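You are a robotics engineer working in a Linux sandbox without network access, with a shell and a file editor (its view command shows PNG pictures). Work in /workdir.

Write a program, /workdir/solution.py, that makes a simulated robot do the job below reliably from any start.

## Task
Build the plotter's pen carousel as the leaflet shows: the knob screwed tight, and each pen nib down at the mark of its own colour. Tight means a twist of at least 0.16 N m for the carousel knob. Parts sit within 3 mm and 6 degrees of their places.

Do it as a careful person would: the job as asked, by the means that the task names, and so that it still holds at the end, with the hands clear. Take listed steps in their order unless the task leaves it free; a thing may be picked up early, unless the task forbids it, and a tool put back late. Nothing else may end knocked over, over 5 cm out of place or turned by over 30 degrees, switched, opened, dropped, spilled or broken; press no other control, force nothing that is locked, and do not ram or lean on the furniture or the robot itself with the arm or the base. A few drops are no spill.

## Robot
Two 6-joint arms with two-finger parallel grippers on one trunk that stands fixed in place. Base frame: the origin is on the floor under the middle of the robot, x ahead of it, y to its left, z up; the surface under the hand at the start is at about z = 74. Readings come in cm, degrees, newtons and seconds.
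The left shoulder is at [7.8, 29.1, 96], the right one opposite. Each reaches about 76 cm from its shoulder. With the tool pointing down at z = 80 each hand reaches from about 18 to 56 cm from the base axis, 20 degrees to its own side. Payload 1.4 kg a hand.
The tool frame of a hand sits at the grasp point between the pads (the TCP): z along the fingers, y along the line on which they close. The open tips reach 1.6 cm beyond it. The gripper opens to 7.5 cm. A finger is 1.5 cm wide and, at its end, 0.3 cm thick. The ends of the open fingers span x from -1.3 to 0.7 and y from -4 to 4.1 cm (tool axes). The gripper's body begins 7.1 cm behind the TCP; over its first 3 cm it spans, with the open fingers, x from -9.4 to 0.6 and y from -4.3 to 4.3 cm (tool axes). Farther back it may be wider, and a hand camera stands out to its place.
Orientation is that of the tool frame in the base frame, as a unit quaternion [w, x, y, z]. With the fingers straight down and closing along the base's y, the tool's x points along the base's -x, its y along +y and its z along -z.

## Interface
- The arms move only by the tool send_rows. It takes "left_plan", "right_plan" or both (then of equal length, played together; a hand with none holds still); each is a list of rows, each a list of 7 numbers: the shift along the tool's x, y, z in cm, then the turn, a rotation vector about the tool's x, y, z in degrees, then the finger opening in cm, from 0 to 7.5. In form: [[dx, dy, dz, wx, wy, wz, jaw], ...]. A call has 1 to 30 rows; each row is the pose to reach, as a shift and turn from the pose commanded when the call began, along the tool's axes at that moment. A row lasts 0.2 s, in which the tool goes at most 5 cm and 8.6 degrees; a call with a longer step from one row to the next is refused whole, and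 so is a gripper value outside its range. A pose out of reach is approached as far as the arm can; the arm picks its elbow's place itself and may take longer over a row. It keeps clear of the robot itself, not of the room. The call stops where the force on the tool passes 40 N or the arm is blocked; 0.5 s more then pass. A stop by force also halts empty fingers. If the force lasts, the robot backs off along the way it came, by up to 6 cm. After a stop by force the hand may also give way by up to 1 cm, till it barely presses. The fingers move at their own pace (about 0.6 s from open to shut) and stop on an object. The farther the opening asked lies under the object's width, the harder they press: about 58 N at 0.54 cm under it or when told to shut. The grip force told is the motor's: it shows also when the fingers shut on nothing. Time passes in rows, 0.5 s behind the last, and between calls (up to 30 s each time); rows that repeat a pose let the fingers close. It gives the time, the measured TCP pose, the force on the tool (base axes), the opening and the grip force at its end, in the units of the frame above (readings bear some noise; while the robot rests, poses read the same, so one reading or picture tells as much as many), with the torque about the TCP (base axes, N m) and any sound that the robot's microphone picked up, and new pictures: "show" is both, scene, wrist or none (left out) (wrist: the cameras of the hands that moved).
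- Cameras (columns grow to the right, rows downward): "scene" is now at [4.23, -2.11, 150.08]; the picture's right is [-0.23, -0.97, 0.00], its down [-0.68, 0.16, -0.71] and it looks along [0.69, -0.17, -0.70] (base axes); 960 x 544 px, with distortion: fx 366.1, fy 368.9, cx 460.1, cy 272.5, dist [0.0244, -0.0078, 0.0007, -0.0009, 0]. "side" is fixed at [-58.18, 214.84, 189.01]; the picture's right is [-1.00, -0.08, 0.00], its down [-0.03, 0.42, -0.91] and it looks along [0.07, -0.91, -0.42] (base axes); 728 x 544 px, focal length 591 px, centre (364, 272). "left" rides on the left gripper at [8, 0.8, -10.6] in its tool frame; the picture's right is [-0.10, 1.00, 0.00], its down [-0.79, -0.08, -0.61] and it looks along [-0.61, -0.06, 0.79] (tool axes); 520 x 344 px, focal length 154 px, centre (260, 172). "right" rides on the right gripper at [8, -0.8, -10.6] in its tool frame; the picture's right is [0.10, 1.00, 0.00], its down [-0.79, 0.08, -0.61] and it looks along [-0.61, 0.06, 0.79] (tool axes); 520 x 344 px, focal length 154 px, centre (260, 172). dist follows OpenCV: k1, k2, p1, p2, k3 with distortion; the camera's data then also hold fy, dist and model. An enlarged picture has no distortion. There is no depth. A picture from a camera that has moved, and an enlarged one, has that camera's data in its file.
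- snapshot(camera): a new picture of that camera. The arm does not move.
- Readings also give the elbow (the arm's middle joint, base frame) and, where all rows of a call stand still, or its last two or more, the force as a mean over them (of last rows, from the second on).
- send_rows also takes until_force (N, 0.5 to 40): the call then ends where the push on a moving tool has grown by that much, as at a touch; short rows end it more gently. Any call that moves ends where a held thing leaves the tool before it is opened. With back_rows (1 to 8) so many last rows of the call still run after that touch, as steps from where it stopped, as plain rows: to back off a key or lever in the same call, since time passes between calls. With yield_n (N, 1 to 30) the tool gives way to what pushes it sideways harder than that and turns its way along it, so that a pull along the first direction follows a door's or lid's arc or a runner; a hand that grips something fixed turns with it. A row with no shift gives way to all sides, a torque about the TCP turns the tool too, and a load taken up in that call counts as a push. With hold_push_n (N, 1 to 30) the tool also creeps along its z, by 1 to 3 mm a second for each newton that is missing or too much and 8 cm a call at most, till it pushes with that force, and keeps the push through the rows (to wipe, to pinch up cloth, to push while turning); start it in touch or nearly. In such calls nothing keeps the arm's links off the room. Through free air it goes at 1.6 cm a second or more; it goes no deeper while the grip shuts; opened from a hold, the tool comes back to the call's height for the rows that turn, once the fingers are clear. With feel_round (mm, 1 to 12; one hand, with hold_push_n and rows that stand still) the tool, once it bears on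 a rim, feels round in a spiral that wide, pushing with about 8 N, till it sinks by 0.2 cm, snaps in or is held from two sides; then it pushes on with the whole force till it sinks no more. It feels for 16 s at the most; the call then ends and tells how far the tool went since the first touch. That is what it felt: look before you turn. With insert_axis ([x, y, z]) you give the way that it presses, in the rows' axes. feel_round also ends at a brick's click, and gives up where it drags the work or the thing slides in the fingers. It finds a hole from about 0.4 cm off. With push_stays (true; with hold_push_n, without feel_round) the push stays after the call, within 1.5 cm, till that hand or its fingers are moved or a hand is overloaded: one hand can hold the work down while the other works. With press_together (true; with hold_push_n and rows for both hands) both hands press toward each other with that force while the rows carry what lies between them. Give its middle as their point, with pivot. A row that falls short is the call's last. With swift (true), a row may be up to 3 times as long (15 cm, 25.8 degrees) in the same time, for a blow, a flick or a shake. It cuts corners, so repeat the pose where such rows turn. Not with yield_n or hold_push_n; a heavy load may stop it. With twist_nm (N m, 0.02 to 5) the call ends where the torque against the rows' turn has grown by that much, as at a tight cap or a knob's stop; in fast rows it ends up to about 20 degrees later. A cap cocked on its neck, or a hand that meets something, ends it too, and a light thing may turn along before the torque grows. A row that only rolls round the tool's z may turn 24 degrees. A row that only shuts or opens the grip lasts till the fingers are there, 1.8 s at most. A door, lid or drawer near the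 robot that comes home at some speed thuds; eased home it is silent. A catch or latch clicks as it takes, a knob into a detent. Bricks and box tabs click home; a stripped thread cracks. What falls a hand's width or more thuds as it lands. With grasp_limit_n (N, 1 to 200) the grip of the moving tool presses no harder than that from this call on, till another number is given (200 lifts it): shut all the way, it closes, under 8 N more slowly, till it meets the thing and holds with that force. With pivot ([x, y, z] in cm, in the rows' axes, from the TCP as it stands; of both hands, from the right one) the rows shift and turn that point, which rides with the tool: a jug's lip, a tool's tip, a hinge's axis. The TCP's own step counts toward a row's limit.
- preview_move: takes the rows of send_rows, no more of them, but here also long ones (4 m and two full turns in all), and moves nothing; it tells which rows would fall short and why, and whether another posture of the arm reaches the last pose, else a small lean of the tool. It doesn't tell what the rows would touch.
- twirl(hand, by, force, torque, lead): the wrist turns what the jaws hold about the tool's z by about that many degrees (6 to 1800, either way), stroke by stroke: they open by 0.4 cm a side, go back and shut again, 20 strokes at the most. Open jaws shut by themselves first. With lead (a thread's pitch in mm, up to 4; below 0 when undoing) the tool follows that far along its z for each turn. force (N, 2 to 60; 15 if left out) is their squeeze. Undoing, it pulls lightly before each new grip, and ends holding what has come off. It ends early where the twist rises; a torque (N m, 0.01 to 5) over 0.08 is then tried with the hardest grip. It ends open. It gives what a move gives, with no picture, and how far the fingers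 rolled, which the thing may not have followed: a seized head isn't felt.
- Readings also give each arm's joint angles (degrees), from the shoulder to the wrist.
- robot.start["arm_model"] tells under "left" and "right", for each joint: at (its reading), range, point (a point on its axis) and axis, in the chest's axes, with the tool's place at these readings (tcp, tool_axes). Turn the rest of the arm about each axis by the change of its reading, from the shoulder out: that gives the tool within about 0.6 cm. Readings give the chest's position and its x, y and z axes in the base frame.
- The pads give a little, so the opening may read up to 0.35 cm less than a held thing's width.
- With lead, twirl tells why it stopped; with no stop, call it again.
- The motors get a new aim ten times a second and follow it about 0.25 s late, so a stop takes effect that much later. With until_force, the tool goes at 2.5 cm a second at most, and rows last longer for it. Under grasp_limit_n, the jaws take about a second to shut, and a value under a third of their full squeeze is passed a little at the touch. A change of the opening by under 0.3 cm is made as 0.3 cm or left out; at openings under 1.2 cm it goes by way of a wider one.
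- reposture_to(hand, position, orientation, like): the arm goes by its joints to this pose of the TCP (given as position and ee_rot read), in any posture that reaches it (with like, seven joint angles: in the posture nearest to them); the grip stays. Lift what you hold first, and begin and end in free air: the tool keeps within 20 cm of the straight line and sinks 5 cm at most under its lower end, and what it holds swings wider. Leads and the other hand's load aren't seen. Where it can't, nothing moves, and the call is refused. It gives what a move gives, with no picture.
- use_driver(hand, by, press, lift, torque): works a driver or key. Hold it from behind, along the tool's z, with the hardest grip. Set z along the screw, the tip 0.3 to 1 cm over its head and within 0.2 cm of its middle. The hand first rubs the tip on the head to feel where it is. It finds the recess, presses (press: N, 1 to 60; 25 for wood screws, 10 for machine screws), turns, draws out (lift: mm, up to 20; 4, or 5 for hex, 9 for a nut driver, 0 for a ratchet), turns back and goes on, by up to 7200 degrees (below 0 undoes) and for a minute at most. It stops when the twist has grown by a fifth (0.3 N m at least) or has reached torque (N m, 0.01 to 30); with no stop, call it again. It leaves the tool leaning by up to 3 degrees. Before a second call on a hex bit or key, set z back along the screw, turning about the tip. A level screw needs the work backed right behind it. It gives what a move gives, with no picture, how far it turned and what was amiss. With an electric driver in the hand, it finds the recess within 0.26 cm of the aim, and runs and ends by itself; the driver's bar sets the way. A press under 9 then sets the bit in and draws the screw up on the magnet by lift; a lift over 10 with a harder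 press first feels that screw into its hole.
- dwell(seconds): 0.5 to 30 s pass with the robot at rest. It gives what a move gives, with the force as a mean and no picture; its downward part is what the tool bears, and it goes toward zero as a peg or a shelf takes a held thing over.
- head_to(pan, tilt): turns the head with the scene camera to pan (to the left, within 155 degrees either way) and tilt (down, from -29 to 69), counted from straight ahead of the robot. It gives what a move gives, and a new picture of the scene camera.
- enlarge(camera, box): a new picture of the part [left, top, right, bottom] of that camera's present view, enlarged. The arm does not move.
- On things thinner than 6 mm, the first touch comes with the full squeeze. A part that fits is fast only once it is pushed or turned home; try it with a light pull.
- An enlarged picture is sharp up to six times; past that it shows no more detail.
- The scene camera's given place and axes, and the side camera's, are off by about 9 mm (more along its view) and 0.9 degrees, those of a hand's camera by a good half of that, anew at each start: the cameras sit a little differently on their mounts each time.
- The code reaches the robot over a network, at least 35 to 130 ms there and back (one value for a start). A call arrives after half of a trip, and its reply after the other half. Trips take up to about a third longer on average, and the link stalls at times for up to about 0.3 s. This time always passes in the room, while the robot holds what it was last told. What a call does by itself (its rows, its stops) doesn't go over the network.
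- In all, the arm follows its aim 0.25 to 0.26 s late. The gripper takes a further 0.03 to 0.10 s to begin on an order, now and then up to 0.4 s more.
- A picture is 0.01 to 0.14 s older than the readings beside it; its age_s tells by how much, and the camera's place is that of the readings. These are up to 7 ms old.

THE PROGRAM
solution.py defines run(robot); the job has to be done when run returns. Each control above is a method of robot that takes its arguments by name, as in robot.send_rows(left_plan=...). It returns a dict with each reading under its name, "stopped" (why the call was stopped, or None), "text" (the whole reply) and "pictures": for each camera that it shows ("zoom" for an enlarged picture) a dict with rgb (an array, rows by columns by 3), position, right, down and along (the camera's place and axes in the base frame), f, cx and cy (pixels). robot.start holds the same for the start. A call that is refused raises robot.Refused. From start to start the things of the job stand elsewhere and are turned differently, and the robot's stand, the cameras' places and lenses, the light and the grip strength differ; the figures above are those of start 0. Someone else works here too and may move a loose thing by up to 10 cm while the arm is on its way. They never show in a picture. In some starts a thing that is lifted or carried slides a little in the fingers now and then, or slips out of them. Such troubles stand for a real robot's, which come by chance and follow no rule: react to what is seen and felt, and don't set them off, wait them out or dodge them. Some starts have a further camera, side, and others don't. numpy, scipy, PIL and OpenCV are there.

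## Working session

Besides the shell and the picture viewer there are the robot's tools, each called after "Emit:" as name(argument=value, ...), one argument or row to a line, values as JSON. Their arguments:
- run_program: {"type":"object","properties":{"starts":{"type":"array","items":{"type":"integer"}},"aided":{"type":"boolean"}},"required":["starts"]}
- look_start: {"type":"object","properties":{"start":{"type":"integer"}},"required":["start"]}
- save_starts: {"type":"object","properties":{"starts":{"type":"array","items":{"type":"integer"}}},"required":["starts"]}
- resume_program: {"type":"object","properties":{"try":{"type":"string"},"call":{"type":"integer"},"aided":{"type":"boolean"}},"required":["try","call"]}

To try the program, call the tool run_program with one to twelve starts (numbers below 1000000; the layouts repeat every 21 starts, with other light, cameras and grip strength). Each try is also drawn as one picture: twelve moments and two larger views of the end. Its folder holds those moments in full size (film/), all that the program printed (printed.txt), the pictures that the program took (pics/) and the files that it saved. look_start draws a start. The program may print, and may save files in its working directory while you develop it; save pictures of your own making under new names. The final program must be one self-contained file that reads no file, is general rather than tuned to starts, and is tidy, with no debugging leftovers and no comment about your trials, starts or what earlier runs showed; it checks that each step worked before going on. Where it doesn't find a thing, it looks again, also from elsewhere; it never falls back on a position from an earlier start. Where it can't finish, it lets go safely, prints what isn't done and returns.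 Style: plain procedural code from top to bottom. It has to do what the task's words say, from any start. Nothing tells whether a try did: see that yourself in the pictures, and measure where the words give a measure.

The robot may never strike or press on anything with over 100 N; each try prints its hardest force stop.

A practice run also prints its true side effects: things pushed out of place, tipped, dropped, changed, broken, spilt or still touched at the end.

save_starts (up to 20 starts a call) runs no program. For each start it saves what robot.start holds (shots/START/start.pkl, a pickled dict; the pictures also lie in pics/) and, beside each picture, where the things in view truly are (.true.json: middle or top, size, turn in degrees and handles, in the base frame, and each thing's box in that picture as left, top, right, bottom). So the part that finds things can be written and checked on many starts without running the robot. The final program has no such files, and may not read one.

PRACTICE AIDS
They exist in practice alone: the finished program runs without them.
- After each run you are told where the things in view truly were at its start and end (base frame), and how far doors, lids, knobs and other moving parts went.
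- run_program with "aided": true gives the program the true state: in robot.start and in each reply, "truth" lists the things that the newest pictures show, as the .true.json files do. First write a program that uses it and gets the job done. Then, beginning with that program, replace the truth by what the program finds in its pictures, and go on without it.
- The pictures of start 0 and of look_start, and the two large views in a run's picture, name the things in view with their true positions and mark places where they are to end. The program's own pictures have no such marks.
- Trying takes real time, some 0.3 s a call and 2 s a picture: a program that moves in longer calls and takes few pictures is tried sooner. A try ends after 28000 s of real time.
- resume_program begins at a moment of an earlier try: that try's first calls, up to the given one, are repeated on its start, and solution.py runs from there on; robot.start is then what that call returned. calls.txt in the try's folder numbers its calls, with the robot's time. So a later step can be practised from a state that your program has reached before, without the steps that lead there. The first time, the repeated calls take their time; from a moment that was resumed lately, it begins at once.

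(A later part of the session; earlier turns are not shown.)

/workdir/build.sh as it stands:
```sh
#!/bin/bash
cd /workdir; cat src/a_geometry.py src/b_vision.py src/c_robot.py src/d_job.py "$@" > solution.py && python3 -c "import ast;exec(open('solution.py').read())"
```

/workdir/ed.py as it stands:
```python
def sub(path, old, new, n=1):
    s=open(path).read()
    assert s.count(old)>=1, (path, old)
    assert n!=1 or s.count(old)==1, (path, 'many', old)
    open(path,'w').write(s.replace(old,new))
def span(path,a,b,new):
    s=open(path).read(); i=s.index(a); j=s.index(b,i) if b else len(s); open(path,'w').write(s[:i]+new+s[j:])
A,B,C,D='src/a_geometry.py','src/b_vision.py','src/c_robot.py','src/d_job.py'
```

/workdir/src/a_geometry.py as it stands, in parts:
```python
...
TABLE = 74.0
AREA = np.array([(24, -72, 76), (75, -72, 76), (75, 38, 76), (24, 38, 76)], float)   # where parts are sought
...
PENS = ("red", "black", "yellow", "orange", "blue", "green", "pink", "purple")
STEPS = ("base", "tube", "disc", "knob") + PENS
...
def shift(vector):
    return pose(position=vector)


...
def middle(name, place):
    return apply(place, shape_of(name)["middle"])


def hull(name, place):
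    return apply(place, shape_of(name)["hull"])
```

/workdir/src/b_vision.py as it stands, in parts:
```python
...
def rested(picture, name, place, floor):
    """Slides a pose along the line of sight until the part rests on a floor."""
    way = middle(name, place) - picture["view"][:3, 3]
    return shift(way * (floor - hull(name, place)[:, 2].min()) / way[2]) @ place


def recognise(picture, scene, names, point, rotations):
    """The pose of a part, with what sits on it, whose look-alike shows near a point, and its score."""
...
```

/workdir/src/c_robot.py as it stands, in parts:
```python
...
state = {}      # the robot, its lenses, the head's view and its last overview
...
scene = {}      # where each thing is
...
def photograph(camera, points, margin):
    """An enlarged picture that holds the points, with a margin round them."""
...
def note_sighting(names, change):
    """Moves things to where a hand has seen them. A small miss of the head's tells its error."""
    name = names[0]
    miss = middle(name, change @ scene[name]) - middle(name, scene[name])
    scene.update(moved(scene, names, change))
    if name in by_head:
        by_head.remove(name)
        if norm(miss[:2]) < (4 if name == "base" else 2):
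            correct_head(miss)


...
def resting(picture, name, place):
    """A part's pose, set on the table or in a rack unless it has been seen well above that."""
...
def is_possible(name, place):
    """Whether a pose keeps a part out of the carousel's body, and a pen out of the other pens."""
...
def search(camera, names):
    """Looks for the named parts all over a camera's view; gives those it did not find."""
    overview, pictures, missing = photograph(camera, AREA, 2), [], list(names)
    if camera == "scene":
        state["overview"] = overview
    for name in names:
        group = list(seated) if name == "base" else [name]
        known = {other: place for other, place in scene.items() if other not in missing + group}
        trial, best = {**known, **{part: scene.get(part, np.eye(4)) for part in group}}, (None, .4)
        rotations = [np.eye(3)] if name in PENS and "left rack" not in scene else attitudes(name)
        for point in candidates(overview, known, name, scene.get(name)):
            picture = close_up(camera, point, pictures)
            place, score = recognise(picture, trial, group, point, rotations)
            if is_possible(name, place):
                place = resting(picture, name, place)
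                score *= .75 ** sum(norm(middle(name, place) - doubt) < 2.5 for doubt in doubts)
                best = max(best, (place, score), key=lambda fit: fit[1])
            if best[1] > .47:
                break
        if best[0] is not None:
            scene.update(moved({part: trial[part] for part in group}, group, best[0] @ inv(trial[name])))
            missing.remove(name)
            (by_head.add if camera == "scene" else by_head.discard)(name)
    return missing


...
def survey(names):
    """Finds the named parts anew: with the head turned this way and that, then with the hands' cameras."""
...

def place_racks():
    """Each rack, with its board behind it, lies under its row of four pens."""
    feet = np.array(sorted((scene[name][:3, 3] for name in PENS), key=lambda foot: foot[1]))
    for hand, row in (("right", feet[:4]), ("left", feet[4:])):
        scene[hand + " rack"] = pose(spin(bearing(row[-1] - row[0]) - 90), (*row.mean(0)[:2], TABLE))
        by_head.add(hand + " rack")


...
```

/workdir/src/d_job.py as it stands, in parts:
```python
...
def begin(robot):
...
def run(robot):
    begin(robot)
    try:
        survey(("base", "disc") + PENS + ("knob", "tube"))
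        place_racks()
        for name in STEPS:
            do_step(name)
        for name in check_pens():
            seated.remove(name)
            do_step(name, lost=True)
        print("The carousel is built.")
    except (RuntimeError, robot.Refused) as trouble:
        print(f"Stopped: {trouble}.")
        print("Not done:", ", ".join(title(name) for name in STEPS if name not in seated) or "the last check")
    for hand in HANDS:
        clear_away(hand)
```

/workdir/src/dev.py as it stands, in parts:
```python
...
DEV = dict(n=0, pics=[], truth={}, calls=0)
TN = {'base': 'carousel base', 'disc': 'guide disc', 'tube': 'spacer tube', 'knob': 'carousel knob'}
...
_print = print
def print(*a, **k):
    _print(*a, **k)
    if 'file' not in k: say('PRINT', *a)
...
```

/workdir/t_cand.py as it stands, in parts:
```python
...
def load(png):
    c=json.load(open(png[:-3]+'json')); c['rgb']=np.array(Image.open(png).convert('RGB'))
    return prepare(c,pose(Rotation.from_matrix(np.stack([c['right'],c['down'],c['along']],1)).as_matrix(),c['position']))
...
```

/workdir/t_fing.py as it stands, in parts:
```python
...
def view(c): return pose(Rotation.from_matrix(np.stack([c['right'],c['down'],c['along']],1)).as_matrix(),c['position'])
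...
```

View /workdir/pics/a.png

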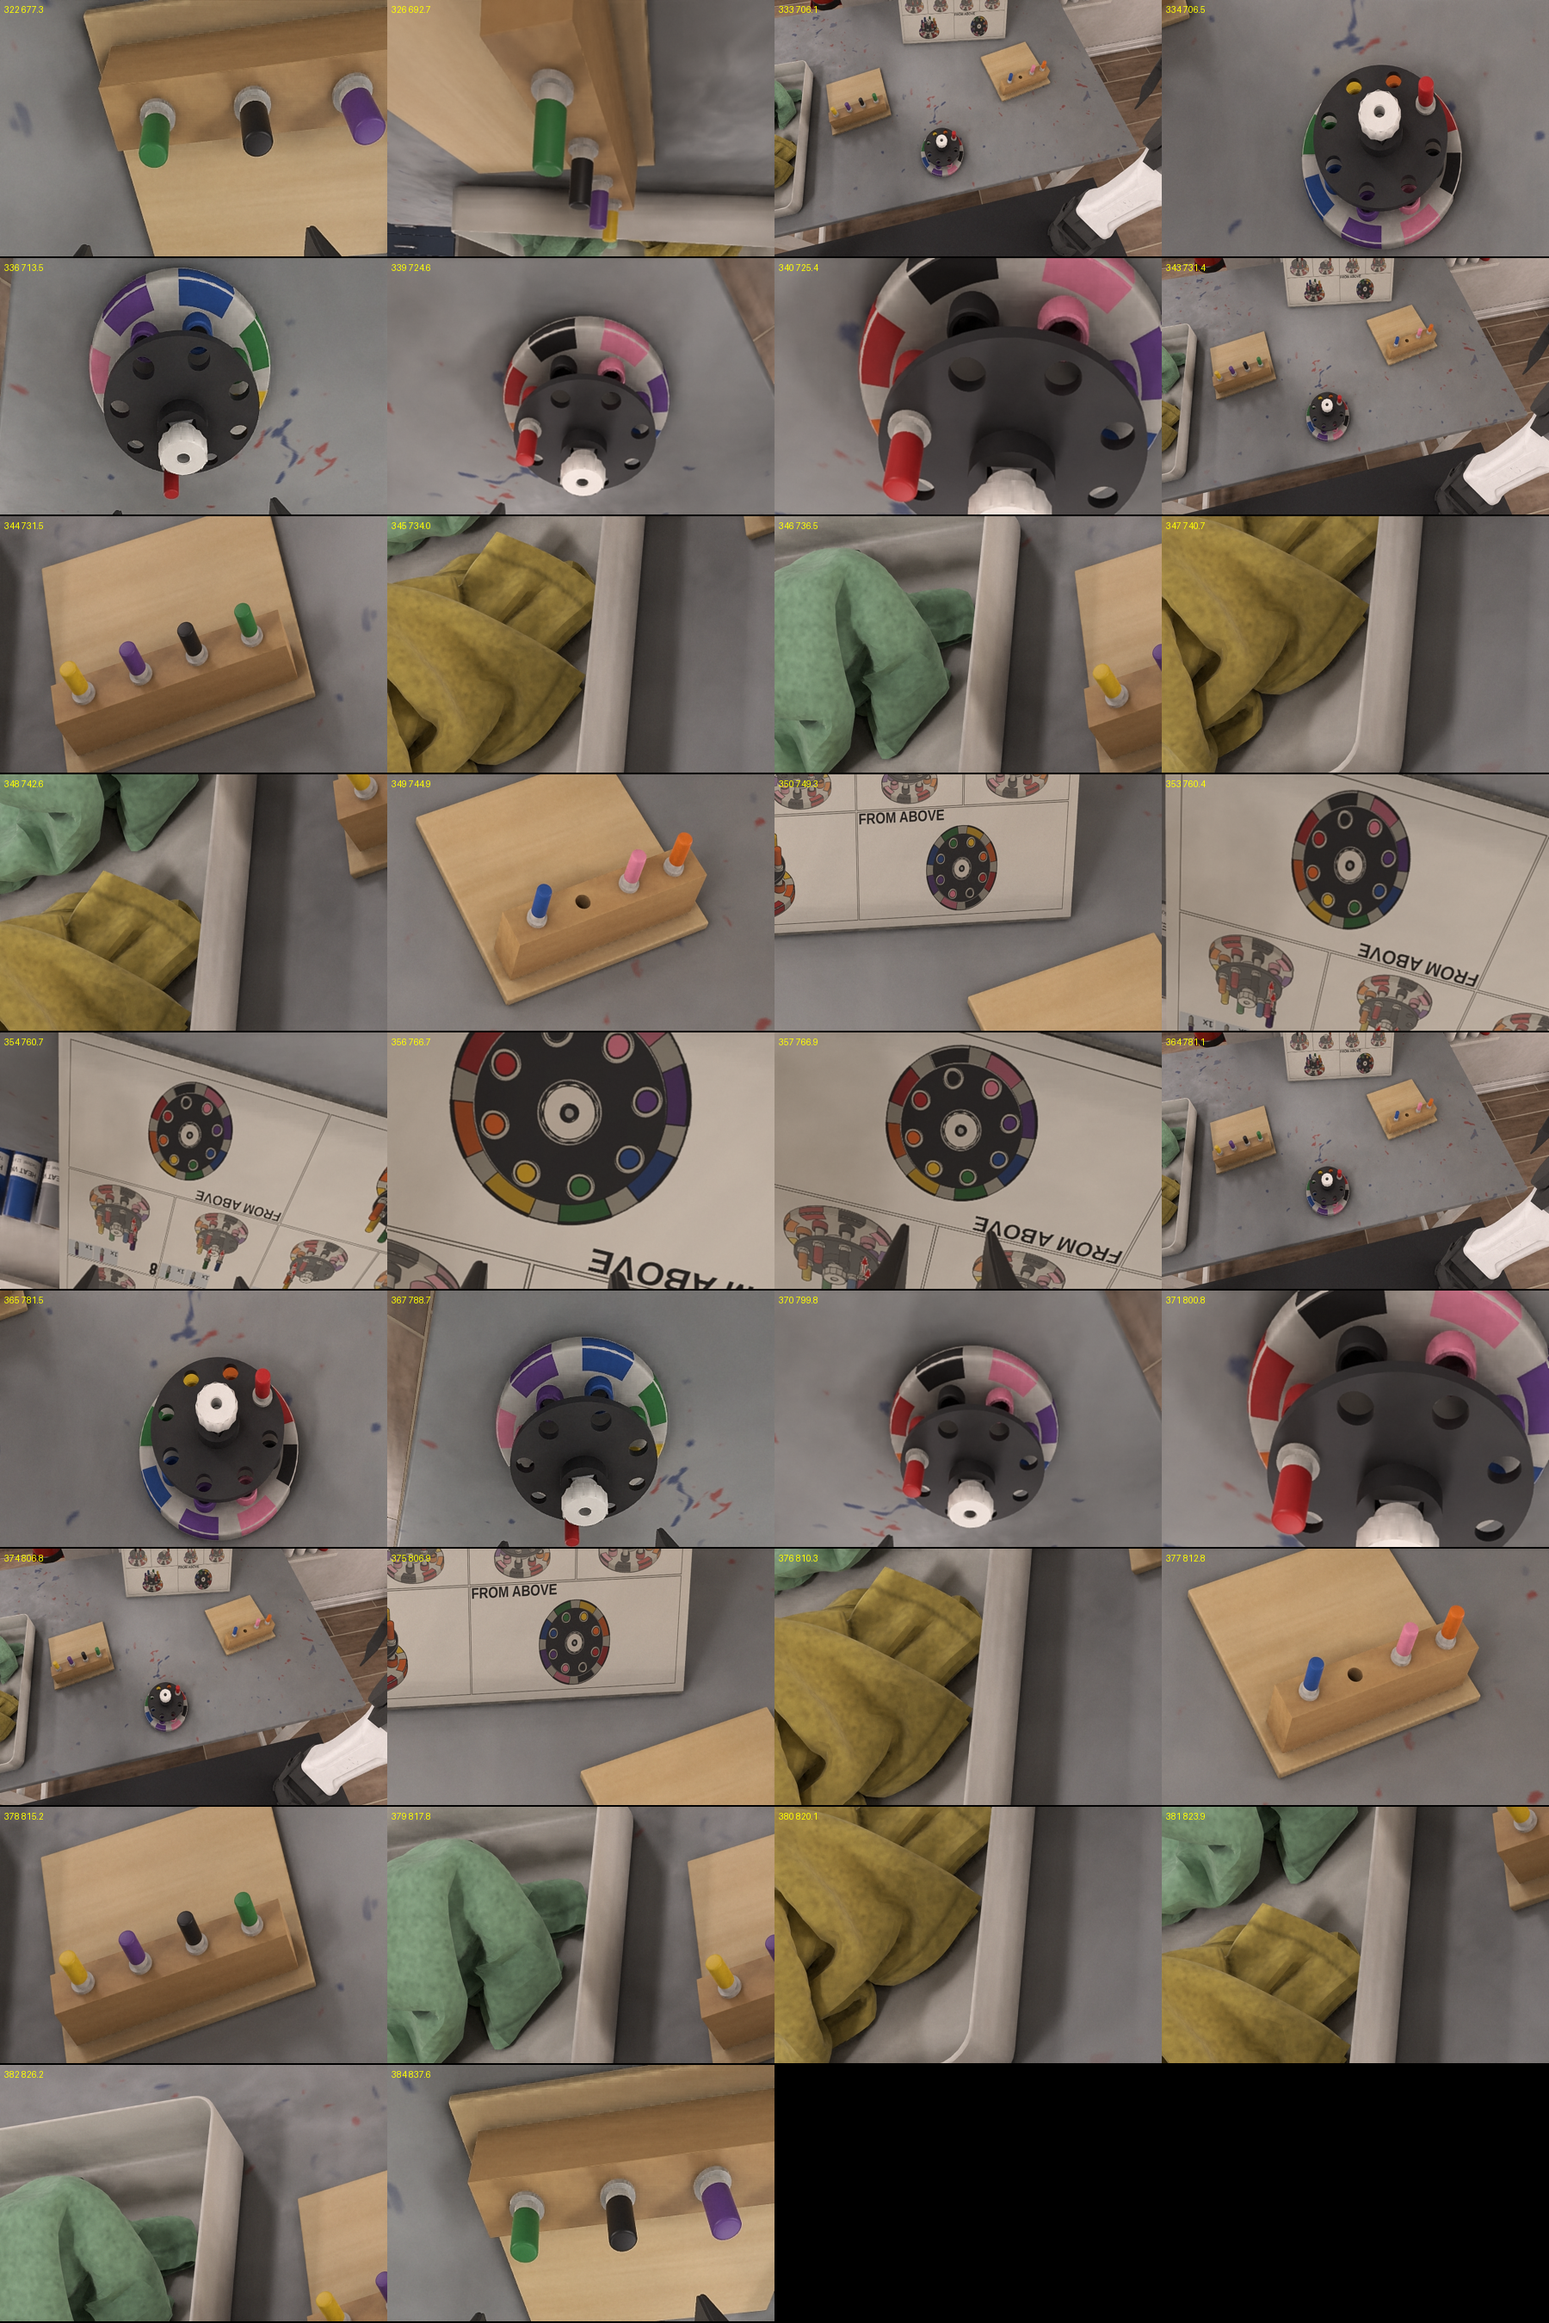

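```bash
cd /workdir; ./build.sh src/dev.py; python3 - <<'E'
import json,glob,numpy as np
for s in range(21):
    T={}
    for f in glob.glob(f'shots/{s}/pics/*.true.json'):
        j=json.load(open(f)); j=j if isinstance(j,list) else j.get('things',j)
        for t in j: T[t['name']]=t
    L=[t for n,t in T.items() if 'leaflet' in n]
    px=np.mean([t['centre'][0] for n,t in T.items() if n.endswith('carousel pen')]) if T else 0
    print(s,round(px,1),[(l['centre'],l.get('size'),l.get('yaw'),l.get('tilt')) for l in L])
E
```

```text
0 47.5 []
1 48.3 []
2 47.5 []
3 46.3 []
4 47.3 []
5 46.6 []
6 51.9 []
7 47.8 []
8 47.8 []
9 47.2 []
10 46.6 []
11 47.7 []
12 47.0 []
13 52.3 []
14 47.8 []
15 47.2 []
16 52.1 []
17 51.6 []
18 52.5 []
19 52.4 []
20 0 []
```

Emit:
run_program(
  starts=[58],
  aided=true,
)

```text
start 58: the program ran to its end; ended at 1105 s after 635 calls; force stops 0; side effects: none; picture: runs/026_start58/film.png
truly, at the start (base frame, cm): carousel base middle [57.1, -14.3, 77.6], turned -55.0 degrees; spacer tube middle [68.8, -38.1, 76.0], turned 159.0 degrees; guide disc middle [68.5, 24.3, 75.6], turned 175.0 degrees; black carousel pen middle [52.4, 17.5, 79.2], turned -81.0 degrees; red carousel pen middle [51.9, -37.3, 79.2], turned -80.0 degrees; orange carousel pen middle [53.3, -46.0, 79.2], turned -80.0 degrees; yellow carousel pen middle [51.0, 26.2, 79.2], turned -81.0 degrees; green carousel pen middle [53.1, 13.1, 79.2], turned -81.0 degrees; blue carousel pen middle [51.1, -33.0, 79.2], turned -80.0 degrees; purple carousel pen middle [51.7, 21.8, 79.2], turned -81.0 degrees; pink carousel pen middle [52.6, -41.6, 79.2], turned -80.0 degrees; carousel knob middle [65.8, -44.4, 76.0], turned -5.0 degrees; small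 yellow t-shirt middle [39.7, 50.8, 77.5], its own corners (two of the hem, then the upper outer ends) [[31.9, 50.1, 74.5], [39.1, 51.1, 74.5], [44.8, 40.7, 74.5], [34.3, 58.3, 74.5]], the middle of its top edge [48.2, 48.4, 74.9], 21% lying open; shirt tote middle [50.2, 49.5, 77.0], turned -90.0 degrees; carousel knob board middle [58.6, -38.4, 76.6], turned -80.0 degrees; small green t-shirt middle [60.6, 50.2, 77.6], its own corners (two of the hem, then the upper outer ends) [[58.8, 49.4, 76.5], [60.9, 48.8, 74.5], [62.5, 56.3, 74.5], [63.0, 39.8, 75.2]], the middle of its top edge [66.8, 49.9, 74.5], 20% lying open
truly, at the end (base frame, cm): carousel base middle [35.0, -6.0, 77.6], turned -48.0 degrees; spacer tube middle [35.0, -6.0, 76.8], turned -131.0 degrees; guide disc middle [35.0, -6.0, 79.1], turned 132.0 degrees; black carousel pen middle [33.1, -10.0, 78.8], turned -99.0 degrees; red carousel pen middle [36.4, -10.2, 78.8], turned -61.0 degrees; orange carousel pen middle [38.9, -7.9, 78.8], turned -21.0 degrees; yellow carousel pen middle [39.1, -4.6, 78.8], turned -160.0 degrees; green carousel pen middle [36.8, -2.0, 78.8], turned -90.0 degrees; blue carousel pen middle [33.5, -1.9, 78.8], turned -59.0 degrees; purple carousel pen middle [31.0, -4.2, 78.8], turned -120.0 degrees; pink carousel pen middle [30.9, -7.5, 78.8], turned -27.0 degrees; carousel knob middle [35.0, -6.0, 81.2], turned 87.0 degrees; small yellow t-shirt middle [39.7, 50.8, 77.5], its own corners (two of the hem, then the upper outer ends) [[31.9, 50.1, 74.5], [39.1, 51.1, 74.5], [44.8, 40.7, 74.5], [34.3, 58.3, 74.5]], the middle of its top edge [48.2, 48.4, 74.9], 21% lying open; shirt tote middle [50.2, 49.5, 77.0], turned -90.0 degrees; small green t-shirt middle [60.6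, 50.2, 77.6], its own corners (two of the hem, then the upper outer ends) [[58.8, 49.4, 76.5], [60.9, 48.8, 74.5], [62.5, 56.3, 74.5], [63.0, 39.8, 75.2]], the middle of its top edge [66.8, 49.9, 74.5], 20% lying open; carousel knob board middle [58.5, -38.4, 76.6], turned -81.0 degrees
black pen: the black pen is not where it was; looking again
The carousel is built.
```

```bash
cd /workdir && cp old/final_v8.py solution.py; f=runs/026_start58/log.txt; sed -n '1,/do_step tube/p' $f | grep -E ' L[0-9]|sag|->' | sed -E 's/  */ /g; s/\[ /[/g; s/ \]/]/g' | cut -c1-150 | grep -vE ' 0\.[0-2][0-9] '; echo ....; grep -E "sag|do_step" $f | sed -E 's/  */ /g' | head -24 | tr '\n' ';' | cut -c1-1100; echo; sed -n '/do_step black/,/do_step yellow/p' $f | grep -E ' L[0-9]|sag|->|PRINT|=>' | sed -E 's/  */ /g; s/\[ /[/g; s/ \]/]/g' | cut -c1-150 | head -40
```

```text
 L1 base 0.81 g6 at [59. -14.46 73.94] moved [2.64 -2.29 -4.19] [-0. -0.4 34.1] tilt 0.4 true [57.1, -14.3, 77.6] y-55.0 t0
 L2 disc 0.73 g102 at [70.73 24.03 72.03] moved [4.36 2.17 -3.37] [-1.2 6.6 -4.9] tilt 6.7 true [68.5, 24.3, 75.6] y175.0 t7
 L3 red 0.54 g2 at [53.34 -37.29 75.6] moved [1.7 -1.19 -3.17] [-0.1 -0.5 0.] tilt 0.5 true [51.9, -37.3, 79.2] y-80.0 t0
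 L4 black 0.53 g2 at [53.93 17.15 76.37] moved [2.14 0.75 -2.41] [0.6 -1.9 -0.] tilt 2.0 true [52.4, 17.5, 79.2] y-81.0 t0
 L5 yellow 0.50 g2 at [52.84 25.86 76.1] moved [1.97 1.05 -2.67] [0.7 -1.4 0.] tilt 1.5 true [51.0, 26.2, 79.2] y-81.0 t0
 L6 orange 0.51 g2 at [53.52 -44.92 77.32] moved [1.41 -1.2 -1.46] [-2.4 -3.1 0.] tilt 3.9 true [53.3, -46.0, 79.2] y-80.0 t0
 L7 blue 0.54 g2 at [52.47 -32.83 75.88] moved [1.76 -1.1 -2.9] [-0.1 -0.7 -0.] tilt 0.7 true [51.1, -33.0, 79.2] y-80.0 t0
 L8 green 0.54 g2 at [54.78 12.91 76.06] moved [2.04 0.56 -2.71] [0.4 -1.4 0.] tilt 1.5 true [53.1, 13.1, 79.2] y-81.0 t0
 L11 pink 0.53 g2 at [52.68 -40.56 77.58] moved [0.1 -0.1 -1.19] [-2.7 -3.6 0.] tilt 4.5 true [52.6, -41.6, 79.2] y-80.0 t0
 L12 purple 0.53 g2 at [53.33 21.47 76.32] moved [1.84 0.87 -2.46] [0.8 -1.7 0.] tilt 1.9 true [51.7, 21.8, 79.2] y-81.0 t0
 L13 knob 0.65 g46 at [67.51 -44.67 72.19] moved [2.58 -1.83 -3.51] [0.4 0.1 -4.9] tilt 0.4 true [65.8, -44.4, 76.0] y-5.0 t0
 L18 tube 0.44 polished at [68.51 -37.19 74.46] moved [2.09 -3.14 -1.44] [-3.2 24.8 0.7] tilt 25.0 true [68.8, -38.1, 76.0] y159.0 t25
 L35 fingers 0.76 g15 at [30.77 18.9 86.77] moved [-0.22 0.76 -0.36] [0.2 -0.3 -0.2] tilt 179.7 
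 L36 base 0.80 g7 at [57.18 -15.46 78.59] moved [1.03 -1.65 0.92] [-0.4 -1.8 -0.8] tilt 1.8 true [57.1, -14.3, 77.6] y-55.0 t0
 -> sag 0.46 head [0.86 -1.4] twist [0.47 1.6 -1.05]
 L38 base 0.77 g7 at [57. -14.49 77.33] moved [-0.01 0.71 -0.29] [0.5 1.8 -0.4] tilt 1.8 true [57.1, -14.3, 77.6] y-55.0 t0
 -> sag -0.18 head [0.86 -1.4] twist [0.72 -1.57 -0.76]
 -> right square pitch 20 heading 34 outward 17 lean 20 room 9.8
 -> grip point [-0.18 -0. 0.65] lean 19.4 side 0.1
 L42 base 0.78 g3 at [34.96 -6.58 79.43] moved [0. -0. -0.] [0. 0. 0.] tilt 0.7 true [34.9, -6.6, 79.3] y-47.0 t1
 L43 base 0.77 g3 at [35.04 -6.14 77.68] moved [0.05 -0.09 0.02] [0.1 0. -0.] tilt 0.2 true [35.0, -6.0, 77.6] y-48.0 t0
....
do_step base; -> sag 0.46 head [ 0.86 -1.4 ] twist [ 0.47 1.6 -1.05]; -> sag -0.18 head [ 0.86 -1.4 ] twist [ 0.72 -1.57 -0.76];do_step tube; -> sag -0.07 head [ 2.18 -2.02] twist [ 0.86 -1.56 -0.79];do_step disc; -> sag 0.74 head [ 2.18 -2.02] twist [ 0.44 1.86 -0.93];do_step knob; -> sag 0.14 head [ 1.48 -2.05] twist [ 0.52 -2.2 -0.69];do_step red; -> sag -0.06 head [ 1.43 -1.73] twist [ 0.36 -1.88 -0.82];do_step black; -> sag 0.53 head [-0.32 -1.06] twist [ 0.37 1.97 -1. ]; -> sag -0.08 head [-0.32 -1.06] twist [ 0.48 -1.9 -0.49]; -> sag 0.6 head [0.48 0.71] twist [-0.83 1.61 -0.59];do_step yellow; -> sag 0.48 head [0.36 1.75] twist [ 0.91 2.39 -1.3 ];do_step orange; -> sag -0.01 head [0.36 1.75] twist [ 1.08 -1.49 -0.39];do_step blue; -> sag -0.06 head [0.36 1.75] twist [ 0.06 -1.52 -0.26];do_step green; -> sag 0.53 head [0.54 0.44] twist [-0.05 2. -0.42];do_step pink;

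 -> left square pitch 20 heading 6 outward -18 lean 20 room 2.2
 L139 black 0.67 g7 at [52.38 17.09 78.66] moved [-0.95 2.43 -0.52] [0.2 -0.3 0.] tilt 0.4 true [52.4, 17.5, 79.2] y-81.0 t0
 -> right square pitch 53 heading 75 outward 45 lean 53 room 1.5
 L140 black 0.57 g7 at [52.34 17.76 79.23] moved [-0.04 0.67 0.57] [1.2 0.8 0.] tilt 1.5 true [52.4, 17.5, 79.2] y-81.0 t0
PRINT black pen: the black pen is not where it was; looking again
 L141 base 0.64 g6 at [38.32 -7.69 73.86] moved [0.67 -2.09 -4.27] [0.4 -0.8 41.9] tilt 0.9 true [35.0, -6.0, 77.6] y-48.0 t0
 => found True [36.57 -7.43 77.68] 0 [35.0, -6.0, 77.6]
 L142 base 0.70 g7 at [34.82 -6.74 77.35] moved [-1.75 0.69 -0.34] [0.1 -0. -0.1] tilt 0.1 true [35.0, -6.0, 77.6] y-48.0 t0
 -> sag 0.53 head [-0.32 -1.06] twist [0.37 1.97 -1.]
 L143 base 0.67 g7 at [34.98 -6. 77.55] moved [0.17 0.75 -0.08] [-0. 0.3 0.4] tilt 0.3 true [35.0, -6.0, 77.6] y-48.0 t0
 -> sag -0.08 head [-0.32 -1.06] twist [0.48 -1.9 -0.49]
 L144 black 0.21 g5 at [32.68 -10.32 77.38] moved [-0.47 -0.34 -1.4] [2.5 -1.7 -0.] tilt 3.1 true [52.4, 17.5, 79.2] y-81.0 t0
 L145 black 0.24 polished at [32.74 -10.29 77.31] moved [-0.4 -0.3 -1.46] [4.8 -5.3 0.1] tilt 7.1 true [52.4, 17.5, 79.2] y-81.0 t0
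 L146 black 0.54 g122 at [52.99 15.83 77.12] moved [1.52 0.44 -1.66] [-0.5 -0.9 -0.] tilt 1.1 true [52.4, 17.5, 79.2] y-81.0 t0
 L147 black 0.18 g122 at [39.73 34.23 81.09] moved [1.03 -0.64 2.32] [18.5 -57.3 -0.1] tilt 60.2 true [52.4, 17.5, 79.2] y-81.0 t0
 L148 black 0.14 g122 at [57.51 37.3 75.41] moved [1.68 2.91 -3.36] [17.7 -60.5 -1.1] tilt 63.0 true [52.4, 17.5, 79.2] y-81.0 t0
 L149 black 0.20 g122 at [53.5 34.3 80.8] moved [1.41 -0.72 2.02] [18.1 -58.7 -0.5] tilt 61.4 true [52.4, 17.5, 79.2] y-81.0 t0
 L150 black 0.14 g122 at [35.69 33.92 81.7] moved [1.04 -0.95 2.92] [19.5 -53. 1.3] tilt 56.4 true [52.4, 17.5, 79.2] y-81.0 t0
 L151 black 0.19 g122 at [44.87 37.09 75.95] moved [1.03 2.23 -2.83] [18.8 -56. 0.3] tilt 59.1 true [52.4, 17.5, 79.2] y-81.0 t0
 L152 black 0.28 g122 at [50. -36.6 77.88] moved [0.56 -0.9 -0.89] [-17.8 -13.6 0.1] tilt 22.4 true [52.4, 17.5, 79.2] y-81.0 t0
 L153 black 0.34 g122 at [73.64 -28.46 79.56] moved [4.89 -0.86 0.78] [-18.3 -56.1 -0.] tilt 59.0 true [52.4, 17.5, 79.2] y-81.0 t0
 L154 black 0.30 g122 at [49.17 10.78 76.2] moved [0.97 3.64 -2.57] [90.2 17.6 -1.6] tilt 91.9 true [52.4, 17.5, 79.2] y-81.0 t0
 L155 black 0.17 g122 at [67.36 35.76 78.02] moved [4.99 0.9 -0.75] [18. -59.3 -0.7] tilt 62.0 true [52.4, 17.5, 79.2] y-81.0 t0
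 => found True [51.57 15.3 79.18] 0 [52.4, 17.5, 79.2]
 -> left square pitch 20 heading 6 outward -18 lean 20 room 2.3
 L156 black 0.68 g7 at [52.37 17.06 78.87] moved [0.8 1.76 -0.31] [-0. -0.1 0.] tilt 0.1 true [52.4, 17.5, 79.2] y-81.0 t0
 L157 black 0.66 g1 at [52.4 17.09 78.9] moved [0.03 0.03 0.03] [-0.1 -0.9 0.] tilt 1.1 true [52.4, 17.5, 79.2] y-81.0 t0
 L158 black 0.60 g3 at [52.46 17.15 83.32] moved [0.1 0.01 0.03] [0. 2.6 -0.] tilt 1.7 true [52.4, 17.4, 83.6] y-80.0 t0
 L159 black 0.63 polished at [52.46 17.15 83.32] moved [0.1 0.01 0.03] [-0. 2.6 -3.4] tilt 1.7 true [52.4, 17.4, 83.6] y-80.0 t0
 -> grip point [-0.22 -0.01 0.83] lean 21.6 side -0.4
 L160 base 0.69 g5 at [34.55 -6.91 77.59] moved [-0.51 -0.89 -0.03] [-0.8 0.8 -0.1] tilt 1.2 true [35.0, -6.0, 77.6] y-48.0 t0
 L161 black 0.67 g3 at [33.15 -9.99 87.03] moved [0.01 -0. -0.01] [0. 0.1 0.] tilt 1.4 true [33.4, -9.2, 87.1] y-107.0 t2
 L162 base 0.68 g1 at [34.82 -6.75 77.64] moved [0.09 -0.03 0.02] [-0.2 -0. -0.] tilt 0.2 true [35.0, -6.0, 77.6] y-48.0 t0
 L163 black 0.65 g1 at [32.83 -10.68 82.59] moved [-0. 0. 0.] [0. -0. -0.] tilt 0.1 true [33.0, -9.9, 82.7] y-107.0 t1
 -> sag 0.6 head [0.48 0.71] twist [-0.83 1.61 -0.59]
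 L164 base 0.70 g1 at [34.87 -6.7 77.63] moved [0.06 0.02 0.] [0.1 -0.1 0.2] tilt 0.1 true [35.0, -6.0, 77.6] y-48.0 t0
 L165 black 0.61 g1 at [32.89 -10.65 81.13] moved [-0.01 0.01 0.03] [-0.3 -0.6 -0.] tilt 0.7 true [33.0, -9.9, 81.2] y-107.0 t1
 L166 black 0.65 polished at [32.89 -10.65 81.13] moved [-0.01 0.01 0.03] [-0.3 -0.6 -3.4] tilt 0.6 true [33.0, -9.9, 81.2] y-107.0 t1
 L167 base 0.65 g1 at [34.87 -6.73 77.62] moved [0.01 -0.02 -0.01] [-0.2 -0. -0.2] tilt 0.2 true [35.0, -6.0, 77.6] y-48.0 t0
 L168 black 0.60 g1 at [32.84 -10.69 79.11] moved [0. -0. -0.] [-0.2 -0.1 0.] tilt 0.6 true [33.0, -10.0, 79.2] y-104.0 t0
```

```bash
cd /workdir && cat > fix9.py <<'E'
from ed import *
sub(C,'''        if norm(miss[:2]) < (4 if name == "base" else 2):''','''        if norm(miss[:2]) < (4 if name in ("base",) + PENS and scene[name][2, 2] > .9 else 2):''')
sub(C,'''            if is_possible(name, place):
                place = resting(picture, name, place)''','''            before_leaflet = middle(name, rested(picture, name, place, TABLE))[0] < AREA[:, 0].max()
            if before_leaflet and is_possible(name, place):
                place = resting(picture, name, place)''')
sub(C,'''def place_racks():''','''def calibrate_head():
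    """Finds from the base, which stands on the table, how far the head's camera sits along its view."""
    survey(["base"])
    base, along = scene["base"], state["head"][:3, 2]
    picture = photograph("scene", hull("base", base), 4)
    place, score = recognise(picture, scene, ["base"], middle("base", base), [base[:3, :3]])
    if score > .5:
        state["head error"] = shift(along * (TABLE - place[2, 3]) / along[2])


def place_racks():''')
sub(D,'''        survey(("base", "disc") + PENS''','''        calibrate_head()
        survey(("base", "disc") + PENS''')
E
python3 fix9.py; cat > src/x7.py <<'E'

# ---- practice only: survey accuracy
def run(robot):
    begin(robot)
    calibrate_head()
    survey(("base", "disc") + PENS + ("knob", "tube"))
    e = {n: middle(n, scene[n]) - np.array(DEV['truth'][TN.get(n, n + ' carousel pen')]['centre']) for n in STEPS if TN.get(n, n + ' carousel pen') in DEV['truth']}
    m = e['base'] * (1, 1, 0)
    _print('head', state['head error'][:3, 3].round(1), 'base', e['base'].round(1), 'rest', ' '.join(f"{n[:3]}{norm((v - m)[:2]):.1f}" for n, v in e.items()), 'z', round(max(abs(v[2]) for v in e.values()), 1))
E
./build.sh src/dev.py src/x7.py
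```

```text
(no output)
```

Emit:
run_program(
  starts=[58,39,25,29],
  aided=true,
)

```text
start 58: the program ran to its end; ended at 17 s after 15 calls; force stops 0; side effects: none; picture: runs/027_start58/film.png
truly, at the start (base frame, cm): carousel base middle [57.1, -14.3, 77.6], turned -55.0 degrees; spacer tube middle [68.8, -38.1, 76.0], turned 159.0 degrees; guide disc middle [68.5, 24.3, 75.6], turned 175.0 degrees; black carousel pen middle [52.4, 17.5, 79.2], turned -81.0 degrees; red carousel pen middle [51.9, -37.3, 79.2], turned -80.0 degrees; orange carousel pen middle [53.3, -46.0, 79.2], turned -80.0 degrees; yellow carousel pen middle [51.0, 26.2, 79.2], turned -81.0 degrees; green carousel pen middle [53.1, 13.1, 79.2], turned -81.0 degrees; blue carousel pen middle [51.1, -33.0, 79.2], turned -80.0 degrees; purple carousel pen middle [51.7, 21.8, 79.2], turned -81.0 degrees; pink carousel pen middle [52.6, -41.6, 79.2], turned -80.0 degrees; carousel knob middle [65.8, -44.4, 76.0], turned -5.0 degrees; small yellow t-shirt middle [39.7, 50.8, 77.5], its own corners (two of the hem, then the upper outer ends) [[31.9, 50.1, 74.5], [39.1, 51.1, 74.5], [44.8, 40.7, 74.5], [34.3, 58.3, 74.5]], the middle of its top edge [48.2, 48.4, 74.9], 21% lying open; shirt tote middle [50.2, 49.5, 77.0], turned -90.0 degrees; carousel knob board middle [58.6, -38.4, 76.6], turned -80.0 degrees; small green t-shirt middle [60.6, 50.2, 77.6], its own corners (two of the hem, then the upper outer ends) [[58.8, 49.4, 76.5], [60.9, 48.8, 74.5], [62.5, 56.3, 74.5], [63.0, 39.8, 75.2]], the middle of its top edge [66.8, 49.9, 74.5], 20% lying open
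truly, at the end (base frame, cm): carousel base middle [57.1, -14.3, 77.6], turned -55.0 degrees; spacer tube middle [68.8, -38.1, 76.0], turned 159.0 degrees; guide disc middle [68.5, 24.3, 75.6], turned 175.0 degrees; black carousel pen middle [52.4, 17.5, 79.2], turned -81.0 degrees; red carousel pen middle [51.9, -37.3, 79.2], turned -80.0 degrees; orange carousel pen middle [53.3, -46.0, 79.2], turned -80.0 degrees; yellow carousel pen middle [51.0, 26.2, 79.2], turned -81.0 degrees; green carousel pen middle [53.1, 13.1, 79.2], turned -81.0 degrees; blue carousel pen middle [51.1, -33.0, 79.2], turned -80.0 degrees; purple carousel pen middle [51.7, 21.8, 79.2], turned -81.0 degrees; pink carousel pen middle [52.6, -41.6, 79.2], turned -80.0 degrees; carousel knob middle [65.8, -44.4, 76.0], turned -5.0 degrees; small yellow t-shirt middle [39.7, 50.8, 77.5], its own corners (two of the hem, then the upper outer ends) [[31.9, 50.1, 74.5], [39.1, 51.1, 74.5], [44.8, 40.7, 74.5], [34.3, 58.3, 74.5]], the middle of its top edge [48.2, 48.4, 74.9], 21% lying open; shirt tote middle [50.2, 49.5, 77.0], turned -90.0 degrees; small green t-shirt middle [60.6, 50.2, 77.6], its own corners (two of the hem, then the upper outer ends) [[58.8, 49.4, 76.5], [60.9, 48.8, 74.5], [62.5, 56.3, 74.5], [63.0, 39.8, 75.2]], the middle of its top edge [66.8, 49.9, 74.5], 20% lying open; carousel knob board middle [58.6, -38.4, 76.6], turned -80.0 degrees
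head [-2.2  0.5  3.7] base [-0.3  0.3  0.1] rest bas0.0 tub0.5 dis0.3 kno0.3 red0.4 bla0.3 yel0.4 ora0.4 blu0.3 gre0.2 pin0.3 pur0.4 z 0.4

start 39: the program ran to its end; ended at 19 s after 15 calls; force stops 0; side effects: none; picture: runs/027_start39/film.png
truly, at the start (base frame, cm): carousel base middle [56.9, -3.8, 77.6], turned -98.0 degrees; spacer tube middle [64.6, -25.4, 76.2], turned -117.0 degrees; guide disc middle [64.9, 19.6, 75.7], turned -62.0 degrees; black carousel pen middle [53.2, 22.5, 79.2], turned -88.0 degrees; red carousel pen middle [51.9, -32.6, 79.2], turned -88.0 degrees; orange carousel pen middle [52.2, -41.3, 79.2], turned -88.0 degrees; yellow carousel pen middle [52.9, 31.2, 79.2], turned -88.0 degrees; green carousel pen middle [53.3, 18.1, 79.2], turned -88.0 degrees; blue carousel pen middle [51.8, -28.2, 79.2], turned -88.0 degrees; purple carousel pen middle [53.0, 26.8, 79.2], turned -88.0 degrees; pink carousel pen middle [52.0, -36.9, 79.2], turned -88.0 degrees; carousel knob middle [59.4, -35.3, 76.0], turned -153.0 degrees; carousel knob board middle [58.4, -34.5, 76.6], turned -88.0 degrees; carousel disc board middle [59.5, 24.9, 76.6], turned -88.0 degrees; small yellow t-shirt middle [39.6, 55.8, 77.5], its own corners (two of the hem, then the upper outer ends) [[31.9, 55.1, 74.5], [39.1, 56.1, 74.5], [44.7, 45.7, 74.5], [34.2, 63.3, 74.5]], the middle of its top edge [48.1, 53.4, 74.9], 21% lying open; shirt tote middle [50.2, 54.5, 77.0], turned -90.0 degrees
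truly, at the end (base frame, cm): carousel base middle [56.9, -3.8, 77.6], turned -98.0 degrees; spacer tube middle [64.6, -25.4, 76.2], turned -117.0 degrees; guide disc middle [64.9, 19.6, 75.7], turned -62.0 degrees; black carousel pen middle [53.2, 22.5, 79.2], turned -88.0 degrees; red carousel pen middle [51.9, -32.6, 79.2], turned -88.0 degrees; orange carousel pen middle [52.2, -41.3, 79.2], turned -88.0 degrees; yellow carousel pen middle [52.9, 31.2, 79.2], turned -88.0 degrees; green carousel pen middle [53.3, 18.1, 79.2], turned -88.0 degrees; blue carousel pen middle [51.8, -28.2, 79.2], turned -88.0 degrees; purple carousel pen middle [53.0, 26.8, 79.2], turned -88.0 degrees; pink carousel pen middle [52.0, -36.9, 79.2], turned -88.0 degrees; carousel knob middle [59.4, -35.3, 76.0], turned -153.0 degrees; small yellow t-shirt middle [39.6, 55.8, 77.5], its own corners (two of the hem, then the upper outer ends) [[31.9, 55.1, 74.5], [39.1, 56.1, 74.5], [44.7, 45.7, 74.5], [34.2, 63.3, 74.5]], the middle of its top edge [48.1, 53.4, 74.9], 21% lying open; shirt tote middle [50.2, 54.5, 77.0], turned -90.0 degrees; small green t-shirt middle [60.6, 55.3, 77.6], its own corners (two of the hem, then the upper outer ends) [[58.8, 54.4, 76.5], [60.9, 53.8, 74.5], [62.5, 61.3, 74.5], [63.0, 44.8, 75.2]], the middle of its top edge [66.8, 54.9, 74.5], 20% lying open
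head [-1.9  0.4  3.2] base [-2.3  2.   0.2] rest bas0.0 tub0.4 dis0.3 kno0.5 red0.4 bla0.0 yel0.2 ora0.4 blu0.3 gre0.1 pin0.5 pur0.2 z 0.4

start 25: the program ran to its end; ended at 17 s after 18 calls; force stops 0; side effects: none; picture: runs/027_start25/film.png
truly, at the start (base frame, cm): carousel base middle [51.8, -14.7, 77.6], turned -87.0 degrees; spacer tube middle [56.1, -35.4, 76.2], turned -35.0 degrees; guide disc middle [56.6, 7.0, 75.7], turned -104.0 degrees; black carousel pen middle [47.4, 13.0, 79.2], turned -92.0 degrees; red carousel pen middle [46.9, -40.3, 79.2], turned -89.0 degrees; orange carousel pen middle [47.1, -49.1, 79.2], turned -89.0 degrees; yellow carousel pen middle [47.8, 21.7, 79.2], turned -92.0 degrees; green carousel pen middle [47.3, 8.6, 79.2], turned -92.0 degrees; blue carousel pen middle [46.9, -35.9, 79.2], turned -89.0 degrees; purple carousel pen middle [47.6, 17.3, 79.2], turned -92.0 degrees; pink carousel pen middle [47.0, -44.7, 79.2], turned -89.0 degrees; carousel knob middle [56.8, -48.6, 76.0], turned 115.0 degrees; carousel knob board middle [53.4, -42.4, 76.6], turned -89.0 degrees; carousel disc board middle [53.9, 14.9, 76.6], turned -92.0 degrees; small yellow t-shirt middle [34.6, 45.8, 77.5], its own corners (two of the hem, then the upper outer ends) [[26.9, 45.1, 74.5], [34.1, 46.1, 74.5], [39.7, 35.7, 74.5], [29.2, 53.3, 74.5]], the middle of its top edge [43.1, 43.4, 74.9], 21% lying open; shirt tote middle [45.2, 44.5, 77.0], turned -90.0 degrees
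truly, at the end (base frame, cm): carousel base middle [51.8, -14.7, 77.6], turned -87.0 degrees; spacer tube middle [56.1, -35.4, 76.2], turned -35.0 degrees; guide disc middle [56.6, 7.0, 75.7], turned -104.0 degrees; black carousel pen middle [47.4, 13.0, 79.2], turned -92.0 degrees; red carousel pen middle [46.9, -40.3, 79.2], turned -89.0 degrees; orange carousel pen middle [47.1, -49.1, 79.2], turned -89.0 degrees; yellow carousel pen middle [47.8, 21.7, 79.2], turned -92.0 degrees; green carousel pen middle [47.3, 8.6, 79.2], turned -92.0 degrees; blue carousel pen middle [46.9, -35.9, 79.2], turned -89.0 degrees; purple carousel pen middle [47.6, 17.3, 79.2], turned -92.0 degrees; pink carousel pen middle [47.0, -44.7, 79.2], turned -89.0 degrees; carousel knob middle [56.8, -48.6, 76.0], turned 115.0 degrees; small yellow t-shirt middle [34.6, 45.8, 77.5], its own corners (two of the hem, then the upper outer ends) [[26.9, 45.1, 74.5], [34.1, 46.1, 74.5], [39.7, 35.7, 74.5], [29.2, 53.3, 74.5]], the middle of its top edge [43.1, 43.4, 74.9], 21% lying open; shirt tote middle [45.2, 44.5, 77.0], turned -90.0 degrees; carousel knob board middle [53.4, -42.4, 76.6], turned -89.0 degrees; small green t-shirt middle [55.6, 45.3, 77.6], its own corners (two of the hem, then the upper outer ends) [[53.8, 44.4, 76.5], [55.9, 43.8, 74.5], [57.5, 51.3, 74.5], [58.0, 34.8, 75.2]], the middle of its top edge [61.8, 44.9, 74.5], 20% lying open
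head [ 0.9 -0.2 -1.6] base [ 2.4 -0.2  0.1] rest bas0.0 tub0.8 dis0.0 kno1.2 red0.5 bla0.5 yel0.6 ora0.6 blu0.4 gre0.5 pin0.6 pur0.5 z 0.4

start 29: the program ran to its end; ended at 20 s after 17 calls; force stops 0; side effects: none; picture: runs/027_start29/film.png
truly, at the start (base frame, cm): carousel base middle [52.2, -19.0, 77.6], turned -90.0 degrees; spacer tube middle [58.6, -49.9, 76.2], turned 68.0 degrees; guide disc middle [58.0, -0.2, 75.7], turned -60.0 degrees; black carousel pen middle [47.6, 6.8, 79.2], turned -91.0 degrees; red carousel pen middle [48.4, -47.5, 79.2], turned -104.0 degrees; orange carousel pen middle [46.3, -56.0, 79.2], turned -104.0 degrees; yellow carousel pen middle [47.7, 15.6, 79.2], turned -91.0 degrees; green carousel pen middle [47.5, 2.4, 79.2], turned -91.0 degrees; blue carousel pen middle [49.4, -43.2, 79.2], turned -104.0 degrees; purple carousel pen middle [47.7, 11.2, 79.2], turned -91.0 degrees; pink carousel pen middle [47.4, -51.7, 79.2], turned -104.0 degrees; carousel knob middle [59.3, -58.6, 76.0], turned 33.0 degrees; carousel disc board middle [54.0, 8.9, 76.6], turned -91.0 degrees; small yellow t-shirt middle [34.7, 40.8, 77.5], its own corners (two of the hem, then the upper outer ends) [[26.9, 40.1, 74.5], [34.1, 41.1, 74.5], [39.7, 30.7, 74.5], [29.3, 48.3, 74.5]], the middle of its top edge [43.2, 38.4, 74.9], 21% lying open; carousel knob board middle [54.1, -51.1, 76.6], turned -104.0 degrees; shirt tote middle [45.2, 39.5, 77.0], turned -90.0 degrees
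truly, at the end (base frame, cm): carousel base middle [52.2, -19.0, 77.6], turned -90.0 degrees; spacer tube middle [58.6, -49.9, 76.2], turned 68.0 degrees; guide disc middle [58.0, -0.2, 75.7], turned -60.0 degrees; black carousel pen middle [47.6, 6.8, 79.2], turned -91.0 degrees; red carousel pen middle [48.4, -47.5, 79.2], turned -104.0 degrees; orange carousel pen middle [46.3, -56.0, 79.2], turned -104.0 degrees; yellow carousel pen middle [47.7, 15.6, 79.2], turned -91.0 degrees; green carousel pen middle [47.5, 2.4, 79.2], turned -91.0 degrees; blue carousel pen middle [49.4, -43.2, 79.2], turned -104.0 degrees; purple carousel pen middle [47.7, 11.2, 79.2], turned -91.0 degrees; pink carousel pen middle [47.4, -51.7, 79.2], turned -104.0 degrees; carousel knob middle [59.3, -58.6, 76.0], turned 33.0 degrees; small yellow t-shirt middle [34.7, 40.8, 77.5], its own corners (two of the hem, then the upper outer ends) [[26.9, 40.1, 74.5], [34.1, 41.1, 74.5], [39.7, 30.7, 74.5], [29.3, 48.3, 74.5]], the middle of its top edge [43.2, 38.4, 74.9], 21% lying open; shirt tote middle [45.2, 39.5, 77.0], turned -90.0 degrees; carousel knob board middle [54.1, -51.1, 76.6], turned -104.0 degrees; small green t-shirt middle [55.6, 40.2, 77.6], its own corners (two of the hem, then the upper outer ends) [[53.8, 39.4, 76.5], [55.9, 38.8, 74.5], [57.5, 46.3, 74.5], [58.0, 29.8, 75.2]], the middle of its top edge [61.8, 39.9, 74.5], 20% lying open
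head [-1.1  0.2  1.9] base [-0.3 -0.9  0.1] rest bas0.0 tub0.6 dis0.2 kno1.0 red0.3 bla0.0 yel0.1 ora0.5 blu0.3 gre0.0 pin0.4 pur0.1 z 0.4
```

```bash
cd /workdir && ./build.sh && rm -rf old/src_v9 && cp -r src old/src_v9 && cp solution.py old/final_v9.py && md5sum solution.py && diff old/final_v8.py solution.py; grep -nE "open\(|pickle|truth|DEV|say\(" solution.py; awk 'length>120' solution.py | wc -l
```

```text
b16891e06c4cb00de9f725bf26deb247  solution.py
909c909
<         if norm(miss[:2]) < (4 if name == "base" else 2):
---
>         if norm(miss[:2]) < (4 if name in ("base",) + PENS and scene[name][2, 2] > .9 else 2):
1013c1013,1014
<             if is_possible(name, place):
---
>             before_leaflet = middle(name, rested(picture, name, place, TABLE))[0] < AREA[:, 0].max()
>             if before_leaflet and is_possible(name, place):
1053a1055,1064
> def calibrate_head():
>     """Finds from the base, which stands on the table, how far the head's camera sits along its view."""
>     survey(["base"])
>     base, along = scene["base"], state["head"][:3, 2]
>     picture = photograph("scene", hull("base", base), 4)
>     place, score = recognise(picture, scene, ["base"], middle("base", base), [base[:3, :3]])
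>     if score > .5:
>         state["head error"] = shift(along * (TABLE - place[2, 3]) / along[2])
> 
> 
1544a1556
>         calibrate_head()
0
```

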